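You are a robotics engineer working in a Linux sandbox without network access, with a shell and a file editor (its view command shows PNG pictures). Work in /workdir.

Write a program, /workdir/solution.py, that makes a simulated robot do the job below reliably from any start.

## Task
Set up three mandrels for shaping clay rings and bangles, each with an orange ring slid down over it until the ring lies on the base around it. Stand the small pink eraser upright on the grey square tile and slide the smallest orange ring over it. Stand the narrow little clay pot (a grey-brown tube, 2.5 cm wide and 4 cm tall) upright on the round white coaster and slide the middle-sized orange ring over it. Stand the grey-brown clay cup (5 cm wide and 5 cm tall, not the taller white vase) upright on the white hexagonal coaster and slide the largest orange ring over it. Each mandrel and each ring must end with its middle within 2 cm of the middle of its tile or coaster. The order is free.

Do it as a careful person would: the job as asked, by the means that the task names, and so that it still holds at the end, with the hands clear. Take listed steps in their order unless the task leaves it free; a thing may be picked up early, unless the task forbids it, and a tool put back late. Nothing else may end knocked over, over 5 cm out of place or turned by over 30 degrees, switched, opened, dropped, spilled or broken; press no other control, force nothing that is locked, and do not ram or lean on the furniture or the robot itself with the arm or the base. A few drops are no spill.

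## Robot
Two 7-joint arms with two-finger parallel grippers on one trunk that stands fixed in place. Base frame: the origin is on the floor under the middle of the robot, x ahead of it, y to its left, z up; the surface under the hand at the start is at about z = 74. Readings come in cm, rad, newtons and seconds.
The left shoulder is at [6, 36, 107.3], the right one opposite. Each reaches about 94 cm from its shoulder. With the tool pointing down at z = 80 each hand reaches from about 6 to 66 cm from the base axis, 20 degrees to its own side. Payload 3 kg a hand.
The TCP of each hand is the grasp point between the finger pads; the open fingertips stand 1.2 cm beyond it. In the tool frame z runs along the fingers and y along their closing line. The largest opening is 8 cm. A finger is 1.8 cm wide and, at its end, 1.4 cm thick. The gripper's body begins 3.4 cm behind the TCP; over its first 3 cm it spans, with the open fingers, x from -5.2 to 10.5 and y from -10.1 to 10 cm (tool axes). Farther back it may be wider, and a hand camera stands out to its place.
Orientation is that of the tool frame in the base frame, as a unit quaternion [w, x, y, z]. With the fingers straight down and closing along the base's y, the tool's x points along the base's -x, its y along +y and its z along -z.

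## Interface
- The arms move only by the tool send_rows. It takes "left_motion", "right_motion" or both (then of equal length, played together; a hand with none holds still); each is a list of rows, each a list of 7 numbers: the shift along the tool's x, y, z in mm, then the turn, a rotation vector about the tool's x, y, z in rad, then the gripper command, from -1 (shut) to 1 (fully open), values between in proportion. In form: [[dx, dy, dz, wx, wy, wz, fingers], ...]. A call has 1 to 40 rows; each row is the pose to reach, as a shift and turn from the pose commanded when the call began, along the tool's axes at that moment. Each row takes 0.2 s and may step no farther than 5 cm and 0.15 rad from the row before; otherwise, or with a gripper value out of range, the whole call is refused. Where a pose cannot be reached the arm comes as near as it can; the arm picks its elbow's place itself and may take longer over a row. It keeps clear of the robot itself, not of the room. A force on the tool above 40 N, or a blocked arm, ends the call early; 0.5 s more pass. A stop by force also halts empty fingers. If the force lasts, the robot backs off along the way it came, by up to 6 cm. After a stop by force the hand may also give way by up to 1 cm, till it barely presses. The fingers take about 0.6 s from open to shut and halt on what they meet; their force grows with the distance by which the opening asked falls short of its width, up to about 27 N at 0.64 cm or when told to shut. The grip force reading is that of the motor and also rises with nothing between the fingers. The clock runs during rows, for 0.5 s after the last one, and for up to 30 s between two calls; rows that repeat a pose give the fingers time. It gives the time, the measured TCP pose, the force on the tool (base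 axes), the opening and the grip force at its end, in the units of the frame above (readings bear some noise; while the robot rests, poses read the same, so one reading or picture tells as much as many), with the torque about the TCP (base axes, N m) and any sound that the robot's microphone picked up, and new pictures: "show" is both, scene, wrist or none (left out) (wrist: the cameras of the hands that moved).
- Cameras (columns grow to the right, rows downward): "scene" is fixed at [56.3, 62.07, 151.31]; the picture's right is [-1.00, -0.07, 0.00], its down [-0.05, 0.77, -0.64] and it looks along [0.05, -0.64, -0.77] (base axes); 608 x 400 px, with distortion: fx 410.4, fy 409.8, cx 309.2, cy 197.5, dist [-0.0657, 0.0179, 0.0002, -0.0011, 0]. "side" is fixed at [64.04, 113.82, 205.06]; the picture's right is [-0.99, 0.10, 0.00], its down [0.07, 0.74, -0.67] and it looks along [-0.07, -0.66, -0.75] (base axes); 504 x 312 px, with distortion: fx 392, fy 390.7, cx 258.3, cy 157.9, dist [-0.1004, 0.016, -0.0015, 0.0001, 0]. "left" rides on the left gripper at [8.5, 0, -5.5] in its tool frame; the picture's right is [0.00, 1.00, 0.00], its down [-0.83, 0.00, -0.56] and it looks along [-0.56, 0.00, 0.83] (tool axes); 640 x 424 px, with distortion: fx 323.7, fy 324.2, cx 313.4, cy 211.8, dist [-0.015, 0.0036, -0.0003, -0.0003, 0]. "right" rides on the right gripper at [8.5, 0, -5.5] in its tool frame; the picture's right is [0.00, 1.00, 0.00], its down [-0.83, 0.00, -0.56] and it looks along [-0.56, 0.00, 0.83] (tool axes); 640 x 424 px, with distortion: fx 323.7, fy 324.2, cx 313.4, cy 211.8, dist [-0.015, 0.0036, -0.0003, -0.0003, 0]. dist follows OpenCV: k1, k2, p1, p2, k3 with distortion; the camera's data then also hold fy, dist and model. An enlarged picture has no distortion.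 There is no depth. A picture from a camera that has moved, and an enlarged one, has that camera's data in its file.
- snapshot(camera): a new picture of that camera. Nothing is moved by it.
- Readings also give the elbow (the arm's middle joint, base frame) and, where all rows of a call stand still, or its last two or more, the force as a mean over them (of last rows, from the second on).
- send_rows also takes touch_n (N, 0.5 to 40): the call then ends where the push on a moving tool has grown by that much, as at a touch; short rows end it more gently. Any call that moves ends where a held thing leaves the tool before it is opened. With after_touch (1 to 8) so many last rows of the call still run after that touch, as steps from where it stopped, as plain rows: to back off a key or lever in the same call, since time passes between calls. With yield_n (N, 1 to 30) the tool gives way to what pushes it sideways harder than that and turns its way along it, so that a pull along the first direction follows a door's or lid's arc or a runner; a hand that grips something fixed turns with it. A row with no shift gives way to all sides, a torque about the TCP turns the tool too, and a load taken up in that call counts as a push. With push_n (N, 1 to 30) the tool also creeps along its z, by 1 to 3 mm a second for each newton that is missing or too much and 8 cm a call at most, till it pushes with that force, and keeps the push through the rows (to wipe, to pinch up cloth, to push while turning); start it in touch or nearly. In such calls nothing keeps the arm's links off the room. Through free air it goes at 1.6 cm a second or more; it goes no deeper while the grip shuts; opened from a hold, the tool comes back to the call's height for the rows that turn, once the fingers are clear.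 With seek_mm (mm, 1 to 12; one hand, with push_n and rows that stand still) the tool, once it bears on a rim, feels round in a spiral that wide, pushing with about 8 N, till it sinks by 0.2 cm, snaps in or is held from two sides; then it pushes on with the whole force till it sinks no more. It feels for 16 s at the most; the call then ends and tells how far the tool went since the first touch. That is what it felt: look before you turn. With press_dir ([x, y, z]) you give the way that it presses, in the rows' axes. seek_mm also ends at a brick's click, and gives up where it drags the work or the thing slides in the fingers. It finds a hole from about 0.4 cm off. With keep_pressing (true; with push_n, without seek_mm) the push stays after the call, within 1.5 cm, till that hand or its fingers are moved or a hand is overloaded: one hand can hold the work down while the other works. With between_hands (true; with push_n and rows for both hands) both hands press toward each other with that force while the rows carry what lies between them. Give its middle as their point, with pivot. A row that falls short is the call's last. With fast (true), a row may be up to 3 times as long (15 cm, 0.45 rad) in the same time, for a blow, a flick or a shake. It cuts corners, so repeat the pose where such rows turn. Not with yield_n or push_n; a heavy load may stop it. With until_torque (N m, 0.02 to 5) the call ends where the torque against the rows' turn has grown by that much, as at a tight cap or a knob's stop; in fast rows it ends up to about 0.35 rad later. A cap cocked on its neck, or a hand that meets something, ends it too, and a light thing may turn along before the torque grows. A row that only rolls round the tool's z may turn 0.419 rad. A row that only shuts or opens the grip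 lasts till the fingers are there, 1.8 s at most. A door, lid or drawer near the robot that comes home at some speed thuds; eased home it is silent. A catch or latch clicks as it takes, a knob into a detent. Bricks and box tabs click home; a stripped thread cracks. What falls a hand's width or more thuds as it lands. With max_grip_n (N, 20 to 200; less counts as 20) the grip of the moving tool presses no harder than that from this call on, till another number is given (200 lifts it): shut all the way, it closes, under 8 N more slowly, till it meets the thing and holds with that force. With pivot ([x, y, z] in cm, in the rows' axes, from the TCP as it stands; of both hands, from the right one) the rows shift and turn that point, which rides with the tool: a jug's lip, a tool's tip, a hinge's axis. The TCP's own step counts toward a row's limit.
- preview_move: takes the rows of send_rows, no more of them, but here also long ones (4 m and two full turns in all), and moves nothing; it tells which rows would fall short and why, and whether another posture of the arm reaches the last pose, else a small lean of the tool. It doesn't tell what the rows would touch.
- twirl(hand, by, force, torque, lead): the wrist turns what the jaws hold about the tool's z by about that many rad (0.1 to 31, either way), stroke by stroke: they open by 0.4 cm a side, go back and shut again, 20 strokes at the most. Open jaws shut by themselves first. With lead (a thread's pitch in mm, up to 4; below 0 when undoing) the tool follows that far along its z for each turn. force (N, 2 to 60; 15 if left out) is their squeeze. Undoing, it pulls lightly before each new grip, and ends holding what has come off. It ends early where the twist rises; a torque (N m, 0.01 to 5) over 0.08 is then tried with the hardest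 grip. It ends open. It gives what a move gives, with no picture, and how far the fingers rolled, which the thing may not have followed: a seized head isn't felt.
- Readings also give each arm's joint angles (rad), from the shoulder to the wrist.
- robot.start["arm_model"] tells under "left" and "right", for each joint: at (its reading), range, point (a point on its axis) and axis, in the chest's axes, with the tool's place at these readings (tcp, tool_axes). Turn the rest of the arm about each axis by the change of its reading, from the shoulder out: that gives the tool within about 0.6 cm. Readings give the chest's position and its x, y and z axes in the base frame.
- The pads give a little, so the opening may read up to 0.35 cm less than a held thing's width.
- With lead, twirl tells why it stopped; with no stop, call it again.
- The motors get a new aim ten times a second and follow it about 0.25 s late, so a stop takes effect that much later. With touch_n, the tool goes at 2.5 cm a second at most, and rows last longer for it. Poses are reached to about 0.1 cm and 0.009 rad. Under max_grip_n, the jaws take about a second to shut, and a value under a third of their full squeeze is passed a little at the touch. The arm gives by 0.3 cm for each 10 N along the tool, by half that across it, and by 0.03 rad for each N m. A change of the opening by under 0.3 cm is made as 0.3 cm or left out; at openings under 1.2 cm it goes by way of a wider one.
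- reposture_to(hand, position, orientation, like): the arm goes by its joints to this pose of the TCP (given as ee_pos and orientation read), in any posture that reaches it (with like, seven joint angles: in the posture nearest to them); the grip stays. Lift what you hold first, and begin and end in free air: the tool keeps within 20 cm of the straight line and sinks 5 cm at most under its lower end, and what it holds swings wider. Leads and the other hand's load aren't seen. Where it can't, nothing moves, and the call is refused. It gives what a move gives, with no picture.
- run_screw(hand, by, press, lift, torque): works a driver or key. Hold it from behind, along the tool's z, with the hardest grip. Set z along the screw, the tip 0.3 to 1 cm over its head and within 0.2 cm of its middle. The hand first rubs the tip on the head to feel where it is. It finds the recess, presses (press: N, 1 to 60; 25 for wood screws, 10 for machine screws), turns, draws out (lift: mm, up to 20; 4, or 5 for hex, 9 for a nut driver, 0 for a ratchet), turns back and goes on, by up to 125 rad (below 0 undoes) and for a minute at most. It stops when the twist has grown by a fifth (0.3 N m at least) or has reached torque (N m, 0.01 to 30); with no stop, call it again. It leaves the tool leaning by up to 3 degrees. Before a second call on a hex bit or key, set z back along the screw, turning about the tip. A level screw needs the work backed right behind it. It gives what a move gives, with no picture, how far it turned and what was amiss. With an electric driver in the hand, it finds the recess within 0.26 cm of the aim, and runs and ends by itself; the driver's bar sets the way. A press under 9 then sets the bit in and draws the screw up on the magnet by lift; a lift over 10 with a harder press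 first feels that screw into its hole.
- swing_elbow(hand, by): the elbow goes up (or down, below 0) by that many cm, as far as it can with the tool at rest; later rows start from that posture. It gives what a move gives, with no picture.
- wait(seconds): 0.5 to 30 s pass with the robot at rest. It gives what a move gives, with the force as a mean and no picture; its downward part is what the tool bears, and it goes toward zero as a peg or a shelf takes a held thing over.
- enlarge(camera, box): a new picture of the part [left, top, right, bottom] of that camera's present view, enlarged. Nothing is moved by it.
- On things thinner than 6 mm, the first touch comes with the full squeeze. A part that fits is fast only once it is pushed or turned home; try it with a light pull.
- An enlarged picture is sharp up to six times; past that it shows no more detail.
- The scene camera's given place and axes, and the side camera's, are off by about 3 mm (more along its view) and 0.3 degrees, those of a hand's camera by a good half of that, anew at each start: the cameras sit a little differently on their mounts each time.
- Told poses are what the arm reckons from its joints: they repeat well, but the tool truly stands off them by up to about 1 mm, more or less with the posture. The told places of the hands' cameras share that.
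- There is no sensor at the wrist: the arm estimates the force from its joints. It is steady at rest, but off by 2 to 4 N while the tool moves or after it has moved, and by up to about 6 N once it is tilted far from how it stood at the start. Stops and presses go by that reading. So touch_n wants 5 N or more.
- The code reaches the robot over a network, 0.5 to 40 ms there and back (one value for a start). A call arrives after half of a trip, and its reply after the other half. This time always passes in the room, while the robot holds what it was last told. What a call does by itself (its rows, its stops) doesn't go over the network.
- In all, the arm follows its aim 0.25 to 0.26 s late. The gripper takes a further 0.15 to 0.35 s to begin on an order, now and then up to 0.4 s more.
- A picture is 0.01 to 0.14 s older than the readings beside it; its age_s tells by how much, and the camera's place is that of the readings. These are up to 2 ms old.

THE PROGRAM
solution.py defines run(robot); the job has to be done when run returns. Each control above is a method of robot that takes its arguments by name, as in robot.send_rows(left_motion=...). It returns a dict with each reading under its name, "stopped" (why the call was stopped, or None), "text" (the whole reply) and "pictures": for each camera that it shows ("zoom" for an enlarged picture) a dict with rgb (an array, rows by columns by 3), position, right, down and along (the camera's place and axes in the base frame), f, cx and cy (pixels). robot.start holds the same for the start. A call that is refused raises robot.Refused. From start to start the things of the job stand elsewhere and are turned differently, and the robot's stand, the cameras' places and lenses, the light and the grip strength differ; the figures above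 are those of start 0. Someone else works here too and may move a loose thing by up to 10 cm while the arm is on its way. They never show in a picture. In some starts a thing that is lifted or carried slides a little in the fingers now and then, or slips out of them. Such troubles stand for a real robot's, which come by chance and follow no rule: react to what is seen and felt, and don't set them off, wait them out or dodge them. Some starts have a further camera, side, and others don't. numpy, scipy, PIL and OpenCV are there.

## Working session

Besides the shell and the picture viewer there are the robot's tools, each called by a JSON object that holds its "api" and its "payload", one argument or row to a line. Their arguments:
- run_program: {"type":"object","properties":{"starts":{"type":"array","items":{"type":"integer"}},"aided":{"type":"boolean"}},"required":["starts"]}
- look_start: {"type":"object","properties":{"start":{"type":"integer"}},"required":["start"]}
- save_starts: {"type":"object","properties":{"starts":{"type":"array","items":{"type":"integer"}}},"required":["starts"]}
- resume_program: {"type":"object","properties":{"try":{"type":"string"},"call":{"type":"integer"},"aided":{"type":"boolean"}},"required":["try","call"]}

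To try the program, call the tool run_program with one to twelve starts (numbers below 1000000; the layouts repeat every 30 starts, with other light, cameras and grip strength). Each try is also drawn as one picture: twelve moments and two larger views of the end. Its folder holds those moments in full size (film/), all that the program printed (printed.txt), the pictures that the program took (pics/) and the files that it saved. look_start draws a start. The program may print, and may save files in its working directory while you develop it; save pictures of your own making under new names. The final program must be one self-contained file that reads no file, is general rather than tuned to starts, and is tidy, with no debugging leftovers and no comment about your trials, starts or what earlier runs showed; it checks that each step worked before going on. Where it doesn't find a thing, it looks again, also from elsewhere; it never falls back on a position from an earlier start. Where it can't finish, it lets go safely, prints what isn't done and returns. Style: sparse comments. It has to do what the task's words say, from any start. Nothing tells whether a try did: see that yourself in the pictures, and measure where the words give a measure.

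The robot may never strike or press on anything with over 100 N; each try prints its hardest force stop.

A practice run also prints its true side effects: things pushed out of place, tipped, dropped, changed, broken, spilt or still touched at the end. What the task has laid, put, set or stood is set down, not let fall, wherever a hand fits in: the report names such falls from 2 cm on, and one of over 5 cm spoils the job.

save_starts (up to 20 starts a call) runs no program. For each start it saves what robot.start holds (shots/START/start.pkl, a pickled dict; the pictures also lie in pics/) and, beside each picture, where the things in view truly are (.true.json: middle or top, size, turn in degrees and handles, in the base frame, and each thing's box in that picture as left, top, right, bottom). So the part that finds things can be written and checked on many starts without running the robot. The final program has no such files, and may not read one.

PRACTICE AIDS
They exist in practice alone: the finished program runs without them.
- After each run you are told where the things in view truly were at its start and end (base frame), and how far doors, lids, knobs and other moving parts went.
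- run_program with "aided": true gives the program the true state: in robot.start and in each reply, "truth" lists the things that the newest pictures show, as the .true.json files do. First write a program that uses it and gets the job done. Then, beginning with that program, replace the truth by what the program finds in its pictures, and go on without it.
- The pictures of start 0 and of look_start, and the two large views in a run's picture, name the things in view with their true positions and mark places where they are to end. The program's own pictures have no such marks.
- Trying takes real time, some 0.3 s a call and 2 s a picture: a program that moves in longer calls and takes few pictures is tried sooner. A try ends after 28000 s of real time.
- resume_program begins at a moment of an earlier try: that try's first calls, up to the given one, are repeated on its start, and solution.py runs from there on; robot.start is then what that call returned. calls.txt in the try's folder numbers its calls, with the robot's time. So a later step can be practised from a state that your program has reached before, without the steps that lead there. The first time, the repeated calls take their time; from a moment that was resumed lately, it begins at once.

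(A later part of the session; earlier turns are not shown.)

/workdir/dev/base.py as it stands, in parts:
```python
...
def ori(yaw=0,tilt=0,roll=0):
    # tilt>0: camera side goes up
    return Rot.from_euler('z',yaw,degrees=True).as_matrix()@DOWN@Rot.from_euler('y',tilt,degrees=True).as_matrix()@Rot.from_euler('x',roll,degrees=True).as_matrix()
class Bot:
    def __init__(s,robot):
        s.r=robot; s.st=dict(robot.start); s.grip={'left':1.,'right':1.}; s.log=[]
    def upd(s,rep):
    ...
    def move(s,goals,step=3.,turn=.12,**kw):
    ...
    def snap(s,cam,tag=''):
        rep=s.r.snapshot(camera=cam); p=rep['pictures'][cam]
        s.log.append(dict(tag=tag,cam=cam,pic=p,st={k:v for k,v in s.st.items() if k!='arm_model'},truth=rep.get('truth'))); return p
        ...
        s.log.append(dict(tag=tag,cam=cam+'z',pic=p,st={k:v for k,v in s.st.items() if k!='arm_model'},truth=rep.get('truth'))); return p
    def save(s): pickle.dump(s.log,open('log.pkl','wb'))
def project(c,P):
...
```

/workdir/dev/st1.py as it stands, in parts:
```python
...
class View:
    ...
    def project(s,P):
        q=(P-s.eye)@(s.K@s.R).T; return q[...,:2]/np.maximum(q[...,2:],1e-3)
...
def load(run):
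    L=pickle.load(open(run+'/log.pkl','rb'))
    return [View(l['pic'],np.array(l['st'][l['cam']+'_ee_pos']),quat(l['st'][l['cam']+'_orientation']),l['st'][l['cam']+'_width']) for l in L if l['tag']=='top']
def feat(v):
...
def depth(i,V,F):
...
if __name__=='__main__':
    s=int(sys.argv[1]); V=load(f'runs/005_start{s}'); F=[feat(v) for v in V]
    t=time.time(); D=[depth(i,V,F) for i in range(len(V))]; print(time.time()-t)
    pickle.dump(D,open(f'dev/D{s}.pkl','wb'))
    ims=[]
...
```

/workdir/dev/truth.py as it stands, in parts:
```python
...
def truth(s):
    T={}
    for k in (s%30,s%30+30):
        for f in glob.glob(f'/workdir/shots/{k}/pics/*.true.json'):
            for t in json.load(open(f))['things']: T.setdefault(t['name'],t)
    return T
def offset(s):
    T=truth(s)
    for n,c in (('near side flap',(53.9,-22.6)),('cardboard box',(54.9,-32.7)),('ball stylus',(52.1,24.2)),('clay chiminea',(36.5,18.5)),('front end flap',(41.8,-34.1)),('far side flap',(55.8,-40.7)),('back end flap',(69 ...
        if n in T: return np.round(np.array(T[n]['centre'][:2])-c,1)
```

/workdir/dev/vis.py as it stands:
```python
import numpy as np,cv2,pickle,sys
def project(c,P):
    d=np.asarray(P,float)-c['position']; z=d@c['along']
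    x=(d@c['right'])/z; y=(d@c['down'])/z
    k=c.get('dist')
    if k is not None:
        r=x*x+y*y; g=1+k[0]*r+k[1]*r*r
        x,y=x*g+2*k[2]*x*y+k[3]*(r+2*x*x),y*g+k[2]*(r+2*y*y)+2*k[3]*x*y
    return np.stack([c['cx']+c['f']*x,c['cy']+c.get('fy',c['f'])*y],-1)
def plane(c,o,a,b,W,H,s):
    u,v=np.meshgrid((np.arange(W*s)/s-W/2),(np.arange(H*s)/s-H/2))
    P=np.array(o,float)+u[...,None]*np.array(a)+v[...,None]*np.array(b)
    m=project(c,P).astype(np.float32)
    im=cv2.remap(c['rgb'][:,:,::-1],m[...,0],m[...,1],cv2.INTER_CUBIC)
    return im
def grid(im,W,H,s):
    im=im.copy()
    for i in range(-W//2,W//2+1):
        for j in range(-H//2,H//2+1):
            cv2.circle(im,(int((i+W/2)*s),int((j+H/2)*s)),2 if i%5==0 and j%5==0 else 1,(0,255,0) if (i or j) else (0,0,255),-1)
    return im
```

View /workdir/dev/m1.png

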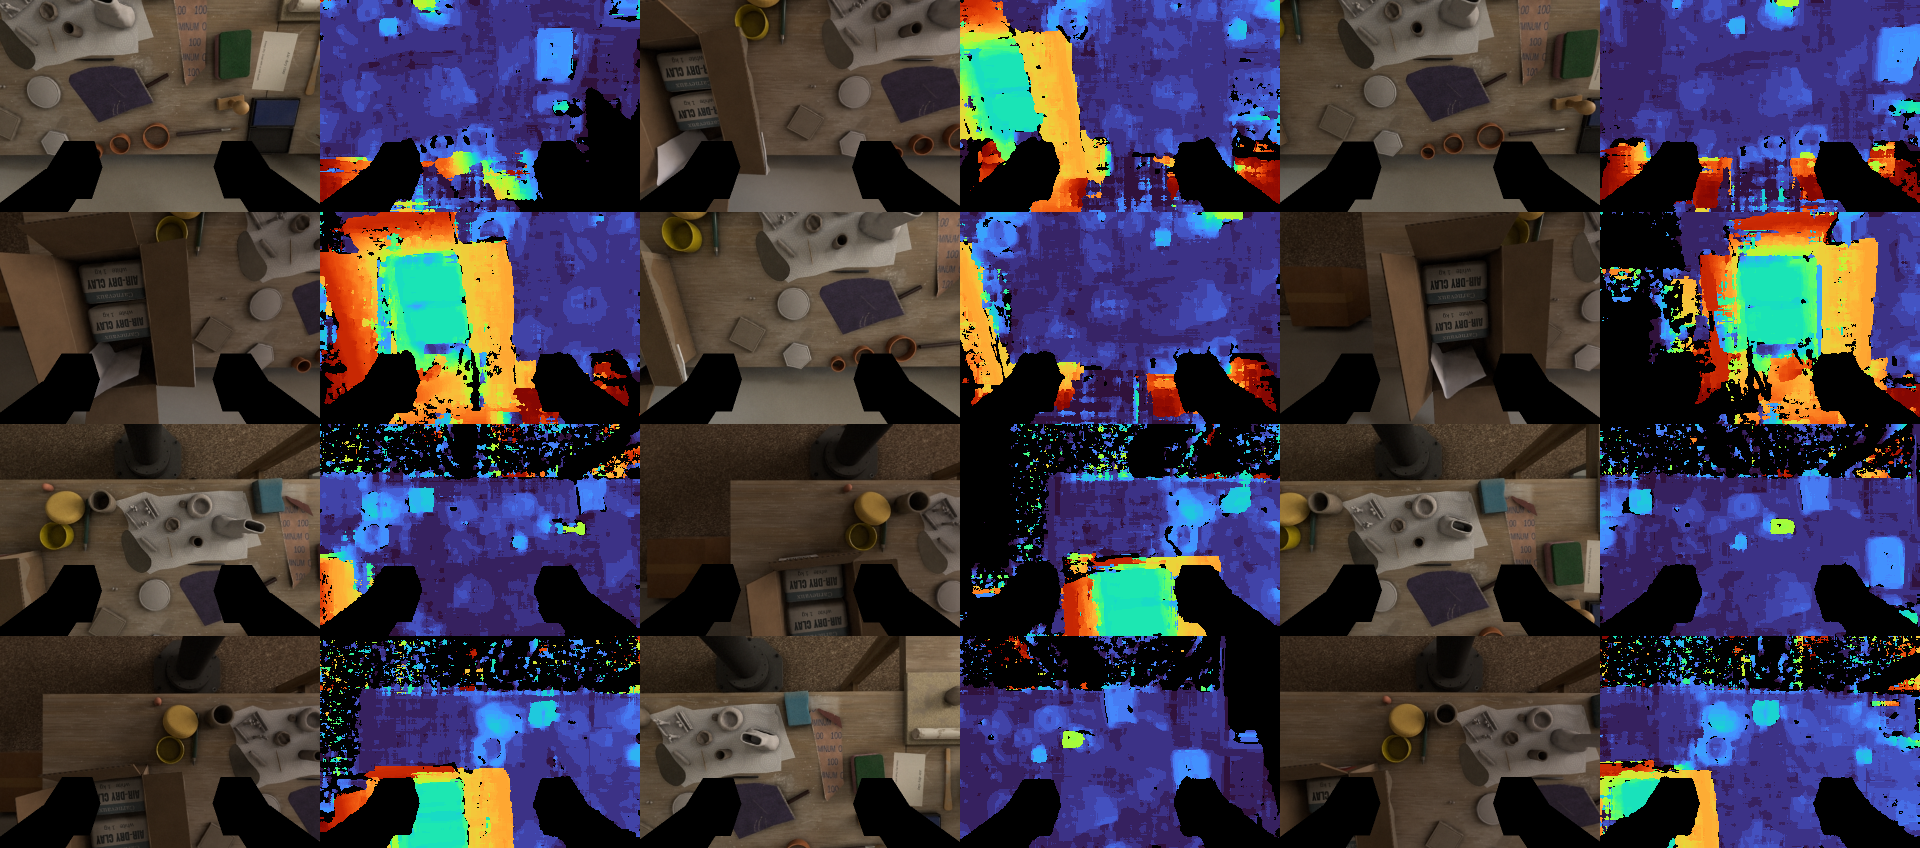

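```bash
cd /workdir; cat > dev/st2.py <<'E'
import sys,time,os; sys.path.insert(0,'dev')
from st1 import *
def fuse(V,D,lo,shape,cell=.5):
    pts=[]
    for i,(v,(z,c)) in enumerate(zip(V,D)):
        r,cc=np.nonzero(c<.62)
        ray=np.column_stack([cc*2+.5,r*2+.5,np.ones(len(r))])@np.linalg.inv(v.K@v.R).T
        P=v.eye+ray*((z[r,cc]-v.eye[2])/ray[:,2])[:,None]
        agree=np.zeros(len(P)); through=np.zeros(len(P))
        for j,(w,(z2,c2)) in enumerate(zip(V,D)):
            if j==i: continue
            u=np.round((w.project(P)-.5)/2).astype(int)
            ok=(u[:,0]>=0)&(u[:,0]<z2.shape[1])&(u[:,1]>=0)&(u[:,1]<z2.shape[0])
            u[~ok]=0
            ok&=c2[u[:,1],u[:,0]]<.62
            dz=z2[u[:,1],u[:,0]]-P[:,2]
            agree+=ok&(abs(dz)<.7); through+=ok&(dz<-1.5)
        pts.append(P[(agree>=2)&(through<=agree*.7)|(agree==1)&(through==0)&(P[:,2]>84)])
    P=np.vstack(pts)
    ij=np.floor((P[:,:2]-lo)/cell).astype(int); ok=((ij>=0)&(ij<shape)).all(1); ij=ij[ok]; P=P[ok]
    k=np.clip(((P[:,2]-73)/.5).astype(int),0,45)
    vol=np.zeros((*shape,46),np.float32); np.add.at(vol,(ij[:,0],ij[:,1],k),1)
    dense=ni.uniform_filter(vol,(3,3,3))*27
    occ=(vol>0)&(dense>=14)
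    Hm=np.where(occ.any(-1),73.25+.5*(45-occ[...,::-1].argmax(-1)),0)
    return Hm
ims=[]
for s in [0,4,5,7,8,9,12,13,16,25,26,29]:
    V=load(f'runs/005_start{s}')
    if not os.path.exists(f'dev/D{s}.pkl'):
        F=[feat(v) for v in V]; pickle.dump([depth(i,V,F) for i in range(len(V))],open(f'dev/D{s}.pkl','wb'))
    D=pickle.load(open(f'dev/D{s}.pkl','rb')); o=offset(s)
    lo=np.array([20+o[0],-52]); Hm=fuse(V,D,lo,(116,210))
    im=cv2.applyColorMap(np.clip((Hm-73)*12,0,255).astype(np.uint8),cv2.COLORMAP_TURBO); im[Hm==0]=0
    im=cv2.resize(im,None,fx=3,fy=3,interpolation=cv2.INTER_NEAREST)
    px=lambda p:(int((p[1]-lo[1])*6),int((p[0]-lo[0])*6))
    T=truth(s)
    for n in NAMES.values(): cv2.circle(im,px(T[n]['centre']),int(T[n]['size'][0]*3),(255,255,255),1)
    a=np.array([.994,.11]);b=np.array([-.11,.994]);p=np.array([54.1,-26.1])+o
    cv2.polylines(im,[np.array([px(p+a*i*12+b*j*6.7) for i,j in((-1,0),(-1,1),(1,1),(1,0))])],True,(0,0,0),1)
    cv2.putText(im,str(s),(5,20),0,.7,(255,255,255),2); ims.append(im)
cv2.imwrite('dev/m1.png',np.vstack([np.hstack(ims[i:i+3]) for i in range(0,len(ims),3)]))
E
python3 dev/st2.py
```

```text
(no output)
```

View /workdir/dev/m1.png

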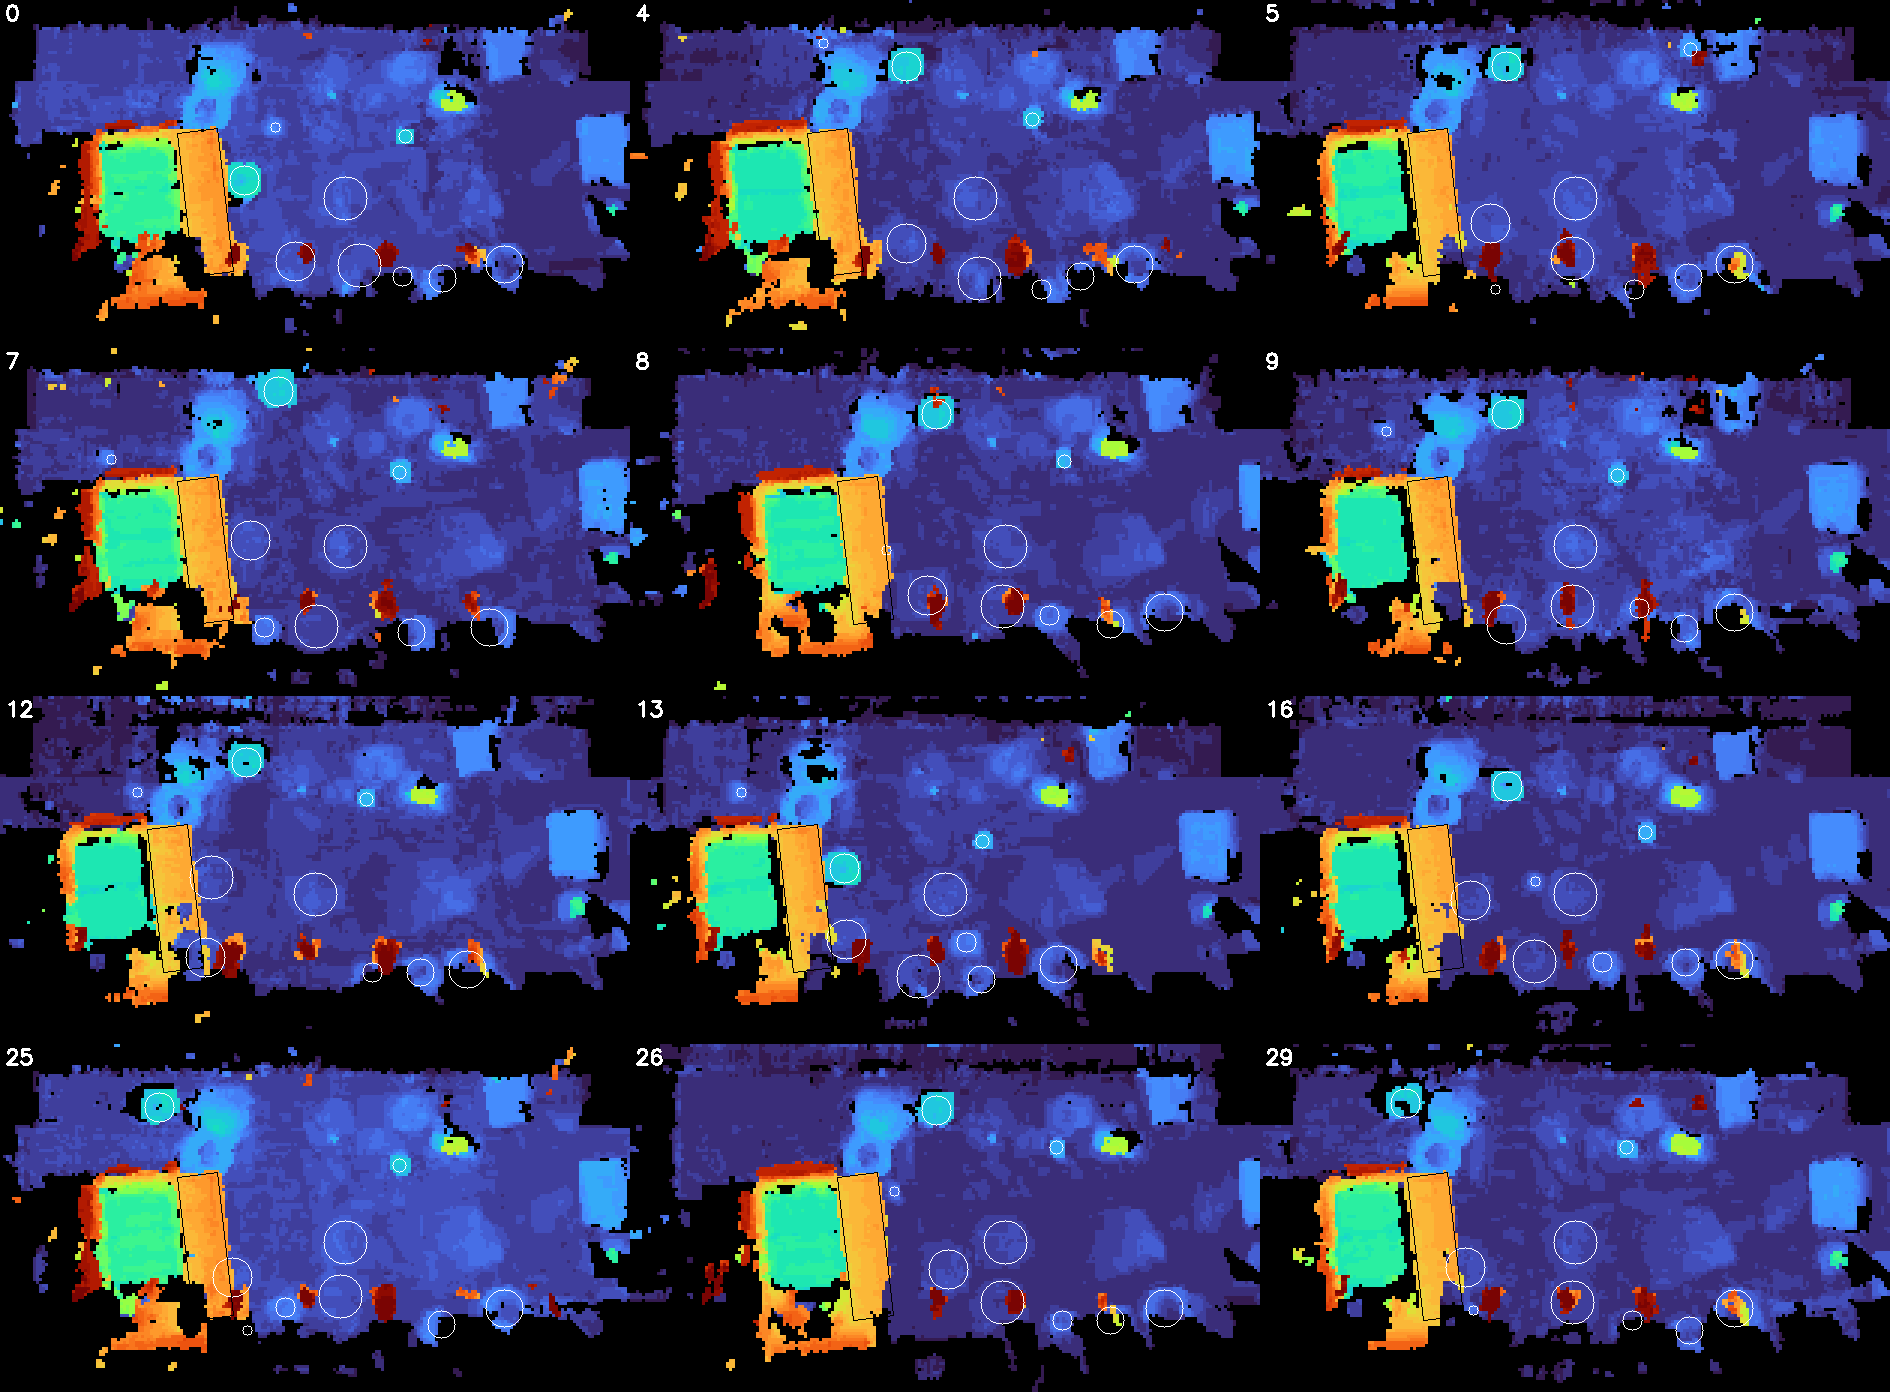

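```bash
cd /workdir; sed -e "s/            print('move'.*/            s.txt.append(('move',h,np.round(p,1),np.round(p1-p,2),rep['stopped'],s.st[h+'_joint angles']))/" -e "s/s.log=\[\]/s.log=[]; s.txt=[]/" -e "s/def save(s): /def save(s): open('log.txt','w').write('\\\\n'.join(map(str,s.txt))); /" -i dev/base.py; cat dev/base.py > solution.py; cat >> solution.py <<'E'
import sys; sys.path.insert(0,'/workdir/dev')
def run(robot):
    import truth, re
    s=int(re.findall(r'start(\d+)',os.getcwd())[0])
    E=70+truth.offset(s)[0]
    b=Bot(robot)
    for c,p in robot.start['pictures'].items(): b.log.append(dict(tag='start',cam=c,pic=p,st={k:v for k,v in b.st.items() if k not in('pictures',)}))
    def go(x,yl,yr,yaw,tl): b.move({'left':([x,yl,104],ori(-yaw,tl)),'right':([x,yr,104],ori(yaw,tl))},step=4.5,turn=.14)
    for x,tl,ys in [(E-29,34,[(33,-9),(20,-21),(6,-33)]),(E-18,26,[(9,-28),(23,-15),(36,-3)])]:
        for yl,yr in ys:
            go(x,yl,yr,0,tl); b.snap('left','top');b.snap('right','top')
    go(E-18,30,-15,0,0); go(E-18,30,-15,90,0); go(E-18,30,-15,179.9,0)
    for yl,yr in [(31,-8),(17,-19),(4,-31)]:
        go(E-14,yl,yr,179.9,34); b.snap('left','top');b.snap('right','top')
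    if s==42:
        r=robot.preview_move(left_motion=[[0,0,50,0,0,0,1],[300,0,300,0,0,0,1],[600,0,300,0,0,0,1]]); b.txt.append({k:v for k,v in r.items()})
        r=robot.preview_move(left_motion=[[0,0,50,0,0,0,1],[0,0,60,0,0,0,1]]); b.txt.append({k:v for k,v in r.items()})
    b.save()
E
```

```text
(no output)
```

{"api": "run_program", "payload": {
  "starts": [42,59,37,38,43,30,55,39]
}}

```text
start 42: the program ran to its end; ended at 24 s after 32 calls; force stops 0; side effects: none; picture: runs/006_start42/film.png
truly, at the start (base frame, cm): pink eraser middle [31.1, -29.1, 75.2], turned 36.0 degrees; damp clay tile middle [58.5, -17.7, 74.3], turned 127.0 degrees; small shaping ring middle [61.0, 10.0, 75.0], turned -90.0 degrees; tall clay pot middle [32.2, 9.0, 76.1], turned -90.0 degrees; round clay coaster middle [48.0, 0.5, 74.3], turned -90.0 degrees; medium shaping ring middle [61.0, 18.0, 75.0], turned -90.0 degrees; damp clay cup middle [26.0, -11.0, 76.6], turned -90.0 degrees; hexagonal clay coaster middle [45.3, -16.8, 74.3], turned 76.0 degrees; large shaping ring middle [60.5, 25.9, 75.0], turned 168.0 degrees; back end flap middle [64.2, -31.1, 88.3], turned to 48.0 degrees (shut -90.0, open 48.0); far side flap middle [50.8, -40.7, 89.4], turned to 26.0 degrees (shut -90.0, open 26.0); near side flap middle [48.9, -22.6, 87.1], turned to 78.0 degrees (shut -90.0, open 78.0); packing paper middle [58.7, -34.2, 81.2], its own corners [[58.0, -28.4, 74.4], [56.1, -37.9, 74.4], [56.1, -38.0, 85.9], [58.5, -28.2, 86.8]], 11% lying open; front end flap middle [36.8, -34.1, 89.2], turned to 22.0 degrees (shut -90.0, open 22.0); cardboard box middle [49.9, -32.7, 80.2], turned -84.0 degrees; clay pack middle [51.1, -32.5, 77.4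], turned -83.0 degrees
truly, at the end (base frame, cm): pink eraser middle [31.1, -29.1, 75.2], turned 36.0 degrees; damp clay tile middle [58.5, -17.7, 74.3], turned 127.0 degrees; small shaping ring middle [61.0, 10.0, 75.0], turned -90.0 degrees; tall clay pot middle [32.2, 9.0, 76.1], turned -90.0 degrees; round clay coaster middle [48.0, 0.5, 74.3], turned -90.0 degrees; medium shaping ring middle [61.0, 18.0, 75.0], turned -90.0 degrees; damp clay cup middle [26.0, -11.0, 76.6], turned -90.0 degrees; hexagonal clay coaster middle [45.3, -16.8, 74.3], turned 76.0 degrees; large shaping ring middle [60.5, 25.9, 75.0], turned 168.0 degrees; far side flap middle [50.8, -40.7, 89.4], turned to 26.0 degrees (shut -90.0, open 26.0); near side flap middle [48.9, -22.6, 87.1], turned to 78.0 degrees (shut -90.0, open 78.0); back end flap middle [64.2, -31.1, 88.3], turned to 48.0 degrees (shut -90.0, open 48.0); front end flap middle [36.8, -34.1, 89.2], turned to 22.0 degrees (shut -90.0, open 22.0); packing paper middle [58.7, -34.2, 81.2], its own corners [[58.0, -28.4, 74.4], [56.1, -37.9, 74.4], [56.1, -38.0, 85.9], [58.5, -28.2, 86.8]], 11% lying open; cardboard box middle [49.9, -32.7, 80.2], turned -84.0 degrees; clay pack middle [51.1, -32.5, 77.4], turned -83.0 degrees
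truly, parts that move: back end flap turns from -90 (shut) to 48 (open) degrees: 48 at the start, 48 to 48 on the way, 48 at the end; far side flap turns from -90 (shut) to 26 (open) degrees: 26 at the start, 26 to 26 on the way, 26 at the end; near side flap turns from -90 (shut) to 78 (open) degrees: 78 at the start, 78 to 78 on the way, 78 at the end; front end flap turns from -90 (shut) to 22 (open) degrees: 22 at the start, 22 to 22 on the way, 22 at the end

start 59: the program ran to its end; ended at 22 s after 30 calls; force stops 0; side effects: none; picture: runs/006_start59/film.png
truly, at the start (base frame, cm): pink eraser middle [64.4, -16.5, 75.2], turned 11.0 degrees; damp clay tile middle [57.2, -17.7, 74.3], turned -55.0 degrees; small shaping ring middle [66.0, 10.0, 75.0], turned -90.0 degrees; tall clay pot middle [37.2, 9.0, 76.1], turned -90.0 degrees; round clay coaster middle [53.0, 0.5, 74.3], turned -90.0 degrees; medium shaping ring middle [67.8, 19.5, 75.0], turned 95.0 degrees; damp clay cup middle [29.9, -27.8, 76.5], turned 42.0 degrees; hexagonal clay coaster middle [63.0, 0.0, 74.3], turned -90.0 degrees; large shaping ring middle [64.0, 27.0, 75.0], turned -90.0 degrees; back end flap middle [69.2, -31.1, 88.3], turned to 48.0 degrees (shut -90.0, open 48.0); far side flap middle [55.8, -40.7, 89.4], turned to 26.0 degrees (shut -90.0, open 26.0); near side flap middle [53.9, -22.6, 87.1], turned to 78.0 degrees (shut -90.0, open 78.0); packing paper middle [63.7, -34.2, 81.2], its own corners [[63.0, -28.4, 74.4], [61.1, -37.9, 74.4], [61.1, -38.0, 85.9], [63.5, -28.2, 86.8]], 11% lying open; ball stylus middle [52.1, 24.2, 74.5], turned -61.0 degrees; front end flap middle [41.8, -34.1, 89.2], turned to 22.0 degrees (shut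 -90.0, open 22.0); rubber stamp middle [55.5, 44.5, 77.7], turned -80.0 degrees
truly, at the end (base frame, cm): pink eraser middle [64.4, -16.5, 75.2], turned 11.0 degrees; damp clay tile middle [57.2, -17.7, 74.3], turned -55.0 degrees; small shaping ring middle [66.0, 10.0, 75.0], turned -90.0 degrees; tall clay pot middle [37.2, 9.0, 76.1], turned -90.0 degrees; round clay coaster middle [53.0, 0.5, 74.3], turned -90.0 degrees; medium shaping ring middle [67.8, 19.5, 75.0], turned 95.0 degrees; damp clay cup middle [29.9, -27.8, 76.5], turned 42.0 degrees; hexagonal clay coaster middle [63.0, 0.0, 74.3], turned -90.0 degrees; large shaping ring middle [64.0, 27.0, 75.0], turned -90.0 degrees; far side flap middle [55.8, -40.7, 89.4], turned to 26.0 degrees (shut -90.0, open 26.0); near side flap middle [53.9, -22.6, 87.1], turned to 78.0 degrees (shut -90.0, open 78.0); back end flap middle [69.2, -31.1, 88.3], turned to 48.0 degrees (shut -90.0, open 48.0); front end flap middle [41.8, -34.1, 89.2], turned to 22.0 degrees (shut -90.0, open 22.0); packing paper middle [63.7, -34.2, 81.2], its own corners [[63.0, -28.4, 74.4], [61.1, -37.9, 74.4], [61.1, -38.0, 85.9], [63.5, -28.2, 86.8]], 11% lying open; cardboard box middle [54.9, -32.7, 80.2], turned -84.0 degrees; clay pack middle [56.1, -32.5, 77.4], turned -83.0 degrees
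truly, parts that move: back end flap turns from -90 (shut) to 48 (open) degrees: 48 at the start, 48 to 48 on the way, 48 at the end; far side flap turns from -90 (shut) to 26 (open) degrees: 26 at the start, 26 to 26 on the way, 26 at the end; near side flap turns from -90 (shut) to 78 (open) degrees: 78 at the start, 78 to 78 on the way, 78 at the end; front end flap turns from -90 (shut) to 22 (open) degrees: 22 at the start, 22 to 22 on the way, 22 at the end

start 37: the program ran to its end; ended at 23 s after 30 calls; force stops 0; side effects: none; picture: runs/006_start37/film.png
truly, at the start (base frame, cm): pink eraser middle [53.5, -33.5, 75.2], turned -33.0 degrees; damp clay tile middle [67.1, -10.3, 74.3], turned -109.0 degrees; small shaping ring middle [81.6, -8.0, 75.0], turned 130.0 degrees; tall clay pot middle [55.8, 14.6, 76.1], turned 96.0 degrees; round clay coaster middle [68.0, 5.5, 74.3], turned -90.0 degrees; medium shaping ring middle [82.4, 16.5, 75.0], turned 87.0 degrees; damp clay cup middle [42.2, -5.6, 76.5], turned -6.0 degrees; hexagonal clay coaster middle [81.4, 0.8, 74.3], turned 173.0 degrees; large shaping ring middle [81.6, 29.6, 75.0], turned -137.0 degrees; front end flap middle [56.8, -29.1, 89.2], turned to 22.0 degrees (shut -90.0, open 22.0); near side flap middle [68.9, -17.6, 87.1], turned to 78.0 degrees (shut -90.0, open 78.0); far side flap middle [70.8, -35.7, 89.4], turned to 26.0 degrees (shut -90.0, open 26.0); cardboard box middle [69.9, -27.7, 80.2], turned -84.0 degrees; clay pack middle [62.8, -28.5, 77.4], turned -85.0 degrees; back end flap middle [84.2, -26.1, 88.3], turned to 48.0 degrees (shut -90.0, open 48.0); clay pack middle [71.1, -27.5, 77.4], turned -83.0 degrees
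truly, at the end (base frame, cm): pink eraser middle [53.5, -33.5, 75.2], turned -33.0 degrees; damp clay tile middle [67.1, -10.3, 74.3], turned -109.0 degrees; small shaping ring middle [81.6, -8.0, 75.0], turned 130.0 degrees; tall clay pot middle [55.8, 14.6, 76.1], turned 96.0 degrees; round clay coaster middle [68.0, 5.5, 74.3], turned -90.0 degrees; medium shaping ring middle [82.4, 16.5, 75.0], turned 87.0 degrees; damp clay cup middle [42.2, -5.6, 76.5], turned -6.0 degrees; hexagonal clay coaster middle [81.4, 0.8, 74.3], turned 173.0 degrees; large shaping ring middle [81.6, 29.6, 75.0], turned -137.0 degrees; far side flap middle [70.8, -35.7, 89.4], turned to 26.0 degrees (shut -90.0, open 26.0); front end flap middle [56.8, -29.1, 89.2], turned to 22.0 degrees (shut -90.0, open 22.0); back end flap middle [84.2, -26.1, 88.3], turned to 48.0 degrees (shut -90.0, open 48.0); near side flap middle [68.9, -17.6, 87.1], turned to 78.0 degrees (shut -90.0, open 78.0); packing paper middle [78.7, -29.2, 81.2], its own corners [[78.0, -23.4, 74.4], [76.1, -32.9, 74.4], [76.1, -33.0, 85.9], [78.5, -23.2, 86.8]], 11% lying open; cardboard box middle [69.9, -27.7, 80.2], turned -84.0 degrees; clay pack middle [71.1, -27.5, 77.4], turned -83.0 degrees
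truly, parts that move: front end flap turns from -90 (shut) to 22 (open) degrees: 22 at the start, 22 to 22 on the way, 22 at the end; near side flap turns from -90 (shut) to 78 (open) degrees: 78 at the start, 78 to 78 on the way, 78 at the end; far side flap turns from -90 (shut) to 26 (open) degrees: 26 at the start, 26 to 26 on the way, 26 at the end; back end flap turns from -90 (shut) to 48 (open) degrees: 48 at the start, 48 to 48 on the way, 48 at the end

start 38: the program ran to its end; ended at 23 s after 30 calls; force stops 0; side effects: none; picture: runs/006_start38/film.png
truly, at the start (base frame, cm): pink eraser middle [53.8, -9.3, 75.2], turned 77.0 degrees; damp clay tile middle [61.2, -2.4, 74.3], turned 4.0 degrees; small shaping ring middle [64.6, 17.9, 75.0], turned -116.0 degrees; tall clay pot middle [38.9, 20.4, 76.1], turned 71.0 degrees; round clay coaster middle [53.0, 10.5, 74.3], turned -90.0 degrees; medium shaping ring middle [66.0, 28.0, 75.0], turned -90.0 degrees; damp clay cup middle [31.0, -1.0, 76.6], turned -90.0 degrees; hexagonal clay coaster middle [63.0, 10.0, 74.3], turned -90.0 degrees; large shaping ring middle [64.0, 37.0, 75.0], turned -90.0 degrees; near side flap middle [53.9, -12.6, 87.1], turned to 78.0 degrees (shut -90.0, open 78.0); front end flap middle [41.8, -24.1, 89.2], turned to 22.0 degrees (shut -90.0, open 22.0); far side flap middle [55.8, -30.7, 89.4], turned to 26.0 degrees (shut -90.0, open 26.0); back end flap middle [69.2, -21.0, 88.3], turned to 48.0 degrees (shut -90.0, open 48.0); packing paper middle [63.7, -24.2, 81.2], its own corners [[63.0, -18.4, 74.4], [61.1, -27.9, 74.4], [61.1, -28.0, 85.9], [63.5, -18.2, 86.8]], 11% lying open; clay chiminea middle [36.5, 28.5, 79.2],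 turned -106.0 degrees; cardboard box middle [54.9, -22.7, 80.2], turned -84.0 degrees
truly, at the end (base frame, cm): pink eraser middle [53.8, -9.3, 75.2], turned 77.0 degrees; damp clay tile middle [61.2, -2.4, 74.3], turned 4.0 degrees; small shaping ring middle [64.6, 17.9, 75.0], turned -116.0 degrees; tall clay pot middle [38.9, 20.4, 76.1], turned 71.0 degrees; round clay coaster middle [53.0, 10.5, 74.3], turned -90.0 degrees; medium shaping ring middle [66.0, 28.0, 75.0], turned -90.0 degrees; damp clay cup middle [31.0, -1.0, 76.6], turned -90.0 degrees; hexagonal clay coaster middle [63.0, 10.0, 74.3], turned -90.0 degrees; large shaping ring middle [64.0, 37.0, 75.0], turned -90.0 degrees; far side flap middle [55.8, -30.7, 89.4], turned to 26.0 degrees (shut -90.0, open 26.0); front end flap middle [41.8, -24.1, 89.2], turned to 22.0 degrees (shut -90.0, open 22.0); back end flap middle [69.2, -21.0, 88.3], turned to 48.0 degrees (shut -90.0, open 48.0); near side flap middle [53.9, -12.6, 87.1], turned to 78.0 degrees (shut -90.0, open 78.0); packing paper middle [63.7, -24.2, 81.2], its own corners [[63.0, -18.4, 74.4], [61.1, -27.9, 74.4], [61.1, -28.0, 85.9], [63.5, -18.2, 86.8]], 11% lying open; cardboard box middle [54.9, -22.7, 80.2], turned -84.0 degrees; clay pack middle [56.1, -22.5, 77.4], turned -83.0 degrees
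truly, parts that move: near side flap turns from -90 (shut) to 78 (open) degrees: 78 at the start, 78 to 78 on the way, 78 at the end; front end flap turns from -90 (shut) to 22 (open) degrees: 22 at the start, 22 to 22 on the way, 22 at the end; far side flap turns from -90 (shut) to 26 (open) degrees: 26 at the start, 26 to 26 on the way, 26 at the end; back end flap turns from -90 (shut) to 48 (open) degrees: 48 at the start, 48 to 48 on the way, 48 at the end

start 43: the program ran to its end; ended at 23 s after 30 calls; force stops 0; side effects: none; picture: runs/006_start43/film.png
truly, at the start (base frame, cm): pink eraser middle [36.1, -33.4, 75.2], turned 16.0 degrees; damp clay tile middle [60.5, -16.0, 74.3], turned 80.0 degrees; small shaping ring middle [61.1, 4.0, 75.0], turned -155.0 degrees; tall clay pot middle [44.3, 6.7, 76.1], turned 173.0 degrees; round clay coaster middle [53.0, 0.5, 74.3], turned -90.0 degrees; medium shaping ring middle [67.3, 6.5, 75.0], turned 94.0 degrees; damp clay cup middle [48.8, -16.3, 76.5], turned -100.0 degrees; hexagonal clay coaster middle [66.7, -3.9, 74.3], turned 99.0 degrees; large shaping ring middle [64.7, 19.4, 75.0], turned -76.0 degrees; back end flap middle [69.2, -31.1, 88.3], turned to 48.0 degrees (shut -90.0, open 48.0); far side flap middle [55.8, -40.7, 89.4], turned to 26.0 degrees (shut -90.0, open 26.0); near side flap middle [53.9, -22.6, 87.1], turned to 78.0 degrees (shut -90.0, open 78.0); packing paper middle [63.7, -34.2, 81.2], its own corners [[63.0, -28.4, 74.4], [61.1, -37.9, 74.4], [61.1, -38.0, 85.9], [63.5, -28.2, 86.8]], 11% lying open; sandpaper middle [52.8, 16.9, 74.5], its own corners [[47.7, 22.5, 74.8], [49.0, 7.2, 74.0], [60.7, 12.7, 74.2], [55.3, 26.6, 75.5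]], 100% lying open; ball stylus middle [52.1, 24.2, 74.5], turned -61.0 degrees; steel modelling tool middle [45.6, 13.1, 74.3], turned 91.0 degrees
truly, at the end (base frame, cm): pink eraser middle [36.1, -33.4, 75.2], turned 16.0 degrees; damp clay tile middle [60.5, -16.0, 74.3], turned 80.0 degrees; small shaping ring middle [61.1, 4.0, 75.0], turned -155.0 degrees; tall clay pot middle [44.3, 6.7, 76.1], turned 173.0 degrees; round clay coaster middle [53.0, 0.5, 74.3], turned -90.0 degrees; medium shaping ring middle [67.3, 6.5, 75.0], turned 94.0 degrees; damp clay cup middle [48.8, -16.3, 76.5], turned -100.0 degrees; hexagonal clay coaster middle [66.7, -3.9, 74.3], turned 99.0 degrees; large shaping ring middle [64.7, 19.4, 75.0], turned -76.0 degrees; far side flap middle [55.8, -40.7, 89.4], turned to 26.0 degrees (shut -90.0, open 26.0); near side flap middle [53.9, -22.6, 87.1], turned to 78.0 degrees (shut -90.0, open 78.0); back end flap middle [69.2, -31.1, 88.3], turned to 48.0 degrees (shut -90.0, open 48.0); front end flap middle [41.8, -34.1, 89.2], turned to 22.0 degrees (shut -90.0, open 22.0); packing paper middle [63.7, -34.2, 81.2], its own corners [[63.0, -28.4, 74.4], [61.1, -37.9, 74.4], [61.1, -38.0, 85.9], [63.5, -28.2, 86.8]], 11% lying open; cardboard box middle [54.9, -32.7, 80.2], turned -84.0 degrees; clay pack middle [56.1, -32.5, 77.4], turned -83.0 degrees
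truly, parts that move: back end flap turns from -90 (shut) to 48 (open) degrees: 48 at the start, 48 to 48 on the way, 48 at the end; far side flap turns from -90 (shut) to 26 (open) degrees: 26 at the start, 26 to 26 on the way, 26 at the end; near side flap turns from -90 (shut) to 78 (open) degrees: 78 at the start, 78 to 78 on the way, 78 at the end; front end flap turns from -90 (shut) to 22 (open) degrees: 22 at the start, 22 to 22 on the way, 22 at the end

start 30: the program ran to its end; ended at 25 s after 30 calls; force stops 0; side effects: none; picture: runs/006_start30/film.png
truly, at the start (base frame, cm): pink eraser middle [46.2, -6.1, 75.2], turned 74.0 degrees; damp clay tile middle [68.6, -2.8, 74.3], turned -110.0 degrees; small shaping ring middle [71.0, 15.0, 75.0], turned -90.0 degrees; tall clay pot middle [47.8, 15.5, 76.1], turned 77.0 degrees; round clay coaster middle [58.0, 5.5, 74.3], turned -90.0 degrees; medium shaping ring middle [71.4, 21.8, 75.0], turned -52.0 degrees; damp clay cup middle [55.1, -11.2, 76.5], turned -104.0 degrees; hexagonal clay coaster middle [69.2, 7.9, 74.3], turned -1.0 degrees; large shaping ring middle [69.0, 32.0, 75.0], turned -90.0 degrees; near side flap middle [58.9, -17.6, 87.1], turned to 78.0 degrees (shut -90.0, open 78.0); front end flap middle [46.8, -29.1, 89.2], turned to 22.0 degrees (shut -90.0, open 22.0); far side flap middle [60.8, -35.7, 89.4], turned to 26.0 degrees (shut -90.0, open 26.0); rubber stamp middle [60.5, 49.5, 77.7], turned -80.0 degrees; ball stylus middle [57.1, 29.2, 74.5], turned -61.0 degrees; back end flap middle [74.2, -26.1, 88.3], turned to 48.0 degrees (shut -90.0, open 48.0); pink sponge middle [50.0, 48.5, 75.6]
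truly, at the end (base frame, cm): pink eraser middle [46.2, -6.1, 75.2], turned 74.0 degrees; damp clay tile middle [68.6, -2.8, 74.3], turned -110.0 degrees; small shaping ring middle [71.0, 15.0, 75.0], turned -90.0 degrees; tall clay pot middle [47.8, 15.5, 76.1], turned 77.0 degrees; round clay coaster middle [58.0, 5.5, 74.3], turned -90.0 degrees; medium shaping ring middle [71.4, 21.8, 75.0], turned -52.0 degrees; damp clay cup middle [55.1, -11.2, 76.5], turned -104.0 degrees; hexagonal clay coaster middle [69.2, 7.9, 74.3], turned -1.0 degrees; large shaping ring middle [69.0, 32.0, 75.0], turned -90.0 degrees; far side flap middle [60.8, -35.7, 89.4], turned to 26.0 degrees (shut -90.0, open 26.0); front end flap middle [46.8, -29.1, 89.2], turned to 22.0 degrees (shut -90.0, open 22.0); back end flap middle [74.2, -26.1, 88.3], turned to 48.0 degrees (shut -90.0, open 48.0); near side flap middle [58.9, -17.6, 87.1], turned to 78.0 degrees (shut -90.0, open 78.0); packing paper middle [68.7, -29.2, 81.2], its own corners [[68.0, -23.4, 74.4], [66.1, -32.9, 74.4], [66.1, -33.0, 85.9], [68.5, -23.2, 86.8]], 11% lying open; cardboard box middle [59.9, -27.7, 80.2], turned -84.0 degrees; clay pack middle [61.1, -27.5, 77.4], turned -83.0 degrees
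truly, parts that move: near side flap turns from -90 (shut) to 78 (open) degrees: 78 at the start, 78 to 78 on the way, 78 at the end; front end flap turns from -90 (shut) to 22 (open) degrees: 22 at the start, 22 to 22 on the way, 22 at the end; far side flap turns from -90 (shut) to 26 (open) degrees: 26 at the start, 26 to 26 on the way, 26 at the end; back end flap turns from -90 (shut) to 48 (open) degrees: 48 at the start, 48 to 48 on the way, 48 at the end

start 55: the program ran to its end; ended at 25 s after 30 calls; force stops 0; side effects: none; picture: runs/006_start55/film.png
truly, at the start (base frame, cm): pink eraser middle [72.7, -10.7, 75.2], turned -17.0 degrees; damp clay tile middle [63.9, -13.3, 74.3], turned -42.0 degrees; small shaping ring middle [68.9, -4.5, 75.0], turned -24.0 degrees; tall clay pot middle [45.3, 14.6, 76.1], turned 6.0 degrees; round clay coaster middle [58.0, 5.5, 74.3], turned -90.0 degrees; medium shaping ring middle [71.8, 21.6, 75.0], turned 14.0 degrees; damp clay cup middle [35.5, -25.4, 76.5], turned -55.0 degrees; hexagonal clay coaster middle [67.1, 4.8, 74.3], turned -3.0 degrees; large shaping ring middle [69.0, 32.0, 75.0], turned -90.0 degrees; near side flap middle [58.9, -17.6, 87.1], turned to 78.0 degrees (shut -90.0, open 78.0); front end flap middle [46.8, -29.1, 89.2], turned to 22.0 degrees (shut -90.0, open 22.0); far side flap middle [60.8, -35.7, 89.4], turned to 26.0 degrees (shut -90.0, open 26.0); back end flap middle [74.2, -26.1, 88.3], turned to 48.0 degrees (shut -90.0, open 48.0); ball stylus middle [57.1, 29.2, 74.5], turned -61.0 degrees; sandpaper middle [57.8, 21.9, 74.5], its own corners [[52.7, 27.5, 74.8], [54.0, 12.2, 74.0], [65.7, 17.7, 74.2], [60.3, 31.6, 75.5]], 100%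 lying open; packing paper middle [68.7, -29.2, 81.2], its own corners [[68.0, -23.4, 74.4], [66.1, -32.9, 74.4], [66.1, -33.0, 85.9], [68.5, -23.2, 86.8]], 11% lying open
truly, at the end (base frame, cm): pink eraser middle [72.7, -10.7, 75.2], turned -17.0 degrees; damp clay tile middle [63.9, -13.3, 74.3], turned -42.0 degrees; small shaping ring middle [68.9, -4.5, 75.0], turned -24.0 degrees; tall clay pot middle [45.3, 14.6, 76.1], turned 6.0 degrees; round clay coaster middle [58.0, 5.5, 74.3], turned -90.0 degrees; medium shaping ring middle [71.8, 21.6, 75.0], turned 14.0 degrees; damp clay cup middle [35.5, -25.4, 76.5], turned -55.0 degrees; hexagonal clay coaster middle [67.1, 4.8, 74.3], turned -3.0 degrees; large shaping ring middle [69.0, 32.0, 75.0], turned -90.0 degrees; far side flap middle [60.8, -35.7, 89.4], turned to 26.0 degrees (shut -90.0, open 26.0); front end flap middle [46.8, -29.1, 89.2], turned to 22.0 degrees (shut -90.0, open 22.0); back end flap middle [74.2, -26.1, 88.3], turned to 48.0 degrees (shut -90.0, open 48.0); near side flap middle [58.9, -17.6, 87.1], turned to 78.0 degrees (shut -90.0, open 78.0); packing paper middle [68.7, -29.2, 81.2], its own corners [[68.0, -23.4, 74.4], [66.1, -32.9, 74.4], [66.1, -33.0, 85.9], [68.5, -23.2, 86.8]], 11% lying open; cardboard box middle [59.9, -27.7, 80.2], turned -84.0 degrees; clay pack middle [61.1, -27.5, 77.4], turned -83.0 degrees
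truly, parts that move: near side flap turns from -90 (shut) to 78 (open) degrees: 78 at the start, 78 to 78 on the way, 78 at the end; front end flap turns from -90 (shut) to 22 (open) degrees: 22 at the start, 22 to 22 on the way, 22 at the end; far side flap turns from -90 (shut) to 26 (open) degrees: 26 at the start, 26 to 26 on the way, 26 at the end; back end flap turns from -90 (shut) to 48 (open) degrees: 48 at the start, 48 to 48 on the way, 48 at the end

start 39: the program ran to its end; ended at 23 s after 30 calls; force stops 0; side effects: none; picture: runs/006_start39/film.png
truly, at the start (base frame, cm): pink eraser middle [43.9, -31.0, 75.2], turned 117.0 degrees; damp clay tile middle [76.0, -11.0, 74.3], turned 123.0 degrees; small shaping ring middle [73.4, 11.2, 75.0], turned 145.0 degrees; tall clay pot middle [51.2, 7.5, 76.1], turned -131.0 degrees; round clay coaster middle [63.0, 0.5, 74.3], turned -90.0 degrees; medium shaping ring middle [76.7, 18.8, 75.0], turned 128.0 degrees; damp clay cup middle [41.0, -11.0, 76.6], turned -90.0 degrees; hexagonal clay coaster middle [73.0, 0.0, 74.3], turned -90.0 degrees; large shaping ring middle [74.0, 27.0, 75.0], turned -90.0 degrees; near side flap middle [63.9, -22.6, 87.1], turned to 78.0 degrees (shut -90.0, open 78.0); front end flap middle [51.8, -34.1, 89.2], turned to 22.0 degrees (shut -90.0, open 22.0); far side flap middle [65.8, -40.7, 89.4], turned to 26.0 degrees (shut -90.0, open 26.0); back end flap middle [79.2, -31.1, 88.3], turned to 48.0 degrees (shut -90.0, open 48.0); cardboard box middle [64.9, -32.7, 80.2], turned -84.0 degrees; packing paper middle [73.7, -34.2, 81.2], its own corners [[73.0, -28.4, 74.4], [71.1, -37.9, 74.4], [71.1, -38.0, 85.9], [73.5, -28.2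, 86.8]], 11% lying open; clay pack middle [66.1, -32.5, 77.4], turned -83.0 degrees
truly, at the end (base frame, cm): pink eraser middle [43.9, -31.0, 75.2], turned 117.0 degrees; damp clay tile middle [76.0, -11.0, 74.3], turned 123.0 degrees; small shaping ring middle [73.4, 11.2, 75.0], turned 145.0 degrees; tall clay pot middle [51.2, 7.5, 76.1], turned -131.0 degrees; round clay coaster middle [63.0, 0.5, 74.3], turned -90.0 degrees; medium shaping ring middle [76.7, 18.8, 75.0], turned 128.0 degrees; damp clay cup middle [41.0, -11.0, 76.6], turned -90.0 degrees; hexagonal clay coaster middle [73.0, 0.0, 74.3], turned -90.0 degrees; large shaping ring middle [74.0, 27.0, 75.0], turned -90.0 degrees; far side flap middle [65.8, -40.7, 89.4], turned to 26.0 degrees (shut -90.0, open 26.0); near side flap middle [63.9, -22.6, 87.1], turned to 78.0 degrees (shut -90.0, open 78.0); back end flap middle [79.2, -31.1, 88.3], turned to 48.0 degrees (shut -90.0, open 48.0); front end flap middle [51.8, -34.1, 89.2], turned to 22.0 degrees (shut -90.0, open 22.0); packing paper middle [73.7, -34.2, 81.2], its own corners [[73.0, -28.4, 74.4], [71.1, -37.9, 74.4], [71.1, -38.0, 85.9], [73.5, -28.2, 86.8]], 11% lying open; cardboard box middle [64.9, -32.7, 80.2], turned -84.0 degrees; clay pack middle [66.1, -32.5, 77.4], turned -83.0 degrees
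truly, parts that move: near side flap turns from -90 (shut) to 78 (open) degrees: 78 at the start, 78 to 78 on the way, 78 at the end; front end flap turns from -90 (shut) to 22 (open) degrees: 22 at the start, 22 to 22 on the way, 22 at the end; far side flap turns from -90 (shut) to 26 (open) degrees: 26 at the start, 26 to 26 on the way, 26 at the end; back end flap turns from -90 (shut) to 48 (open) degrees: 48 at the start, 48 to 48 on the way, 48 at the end
```

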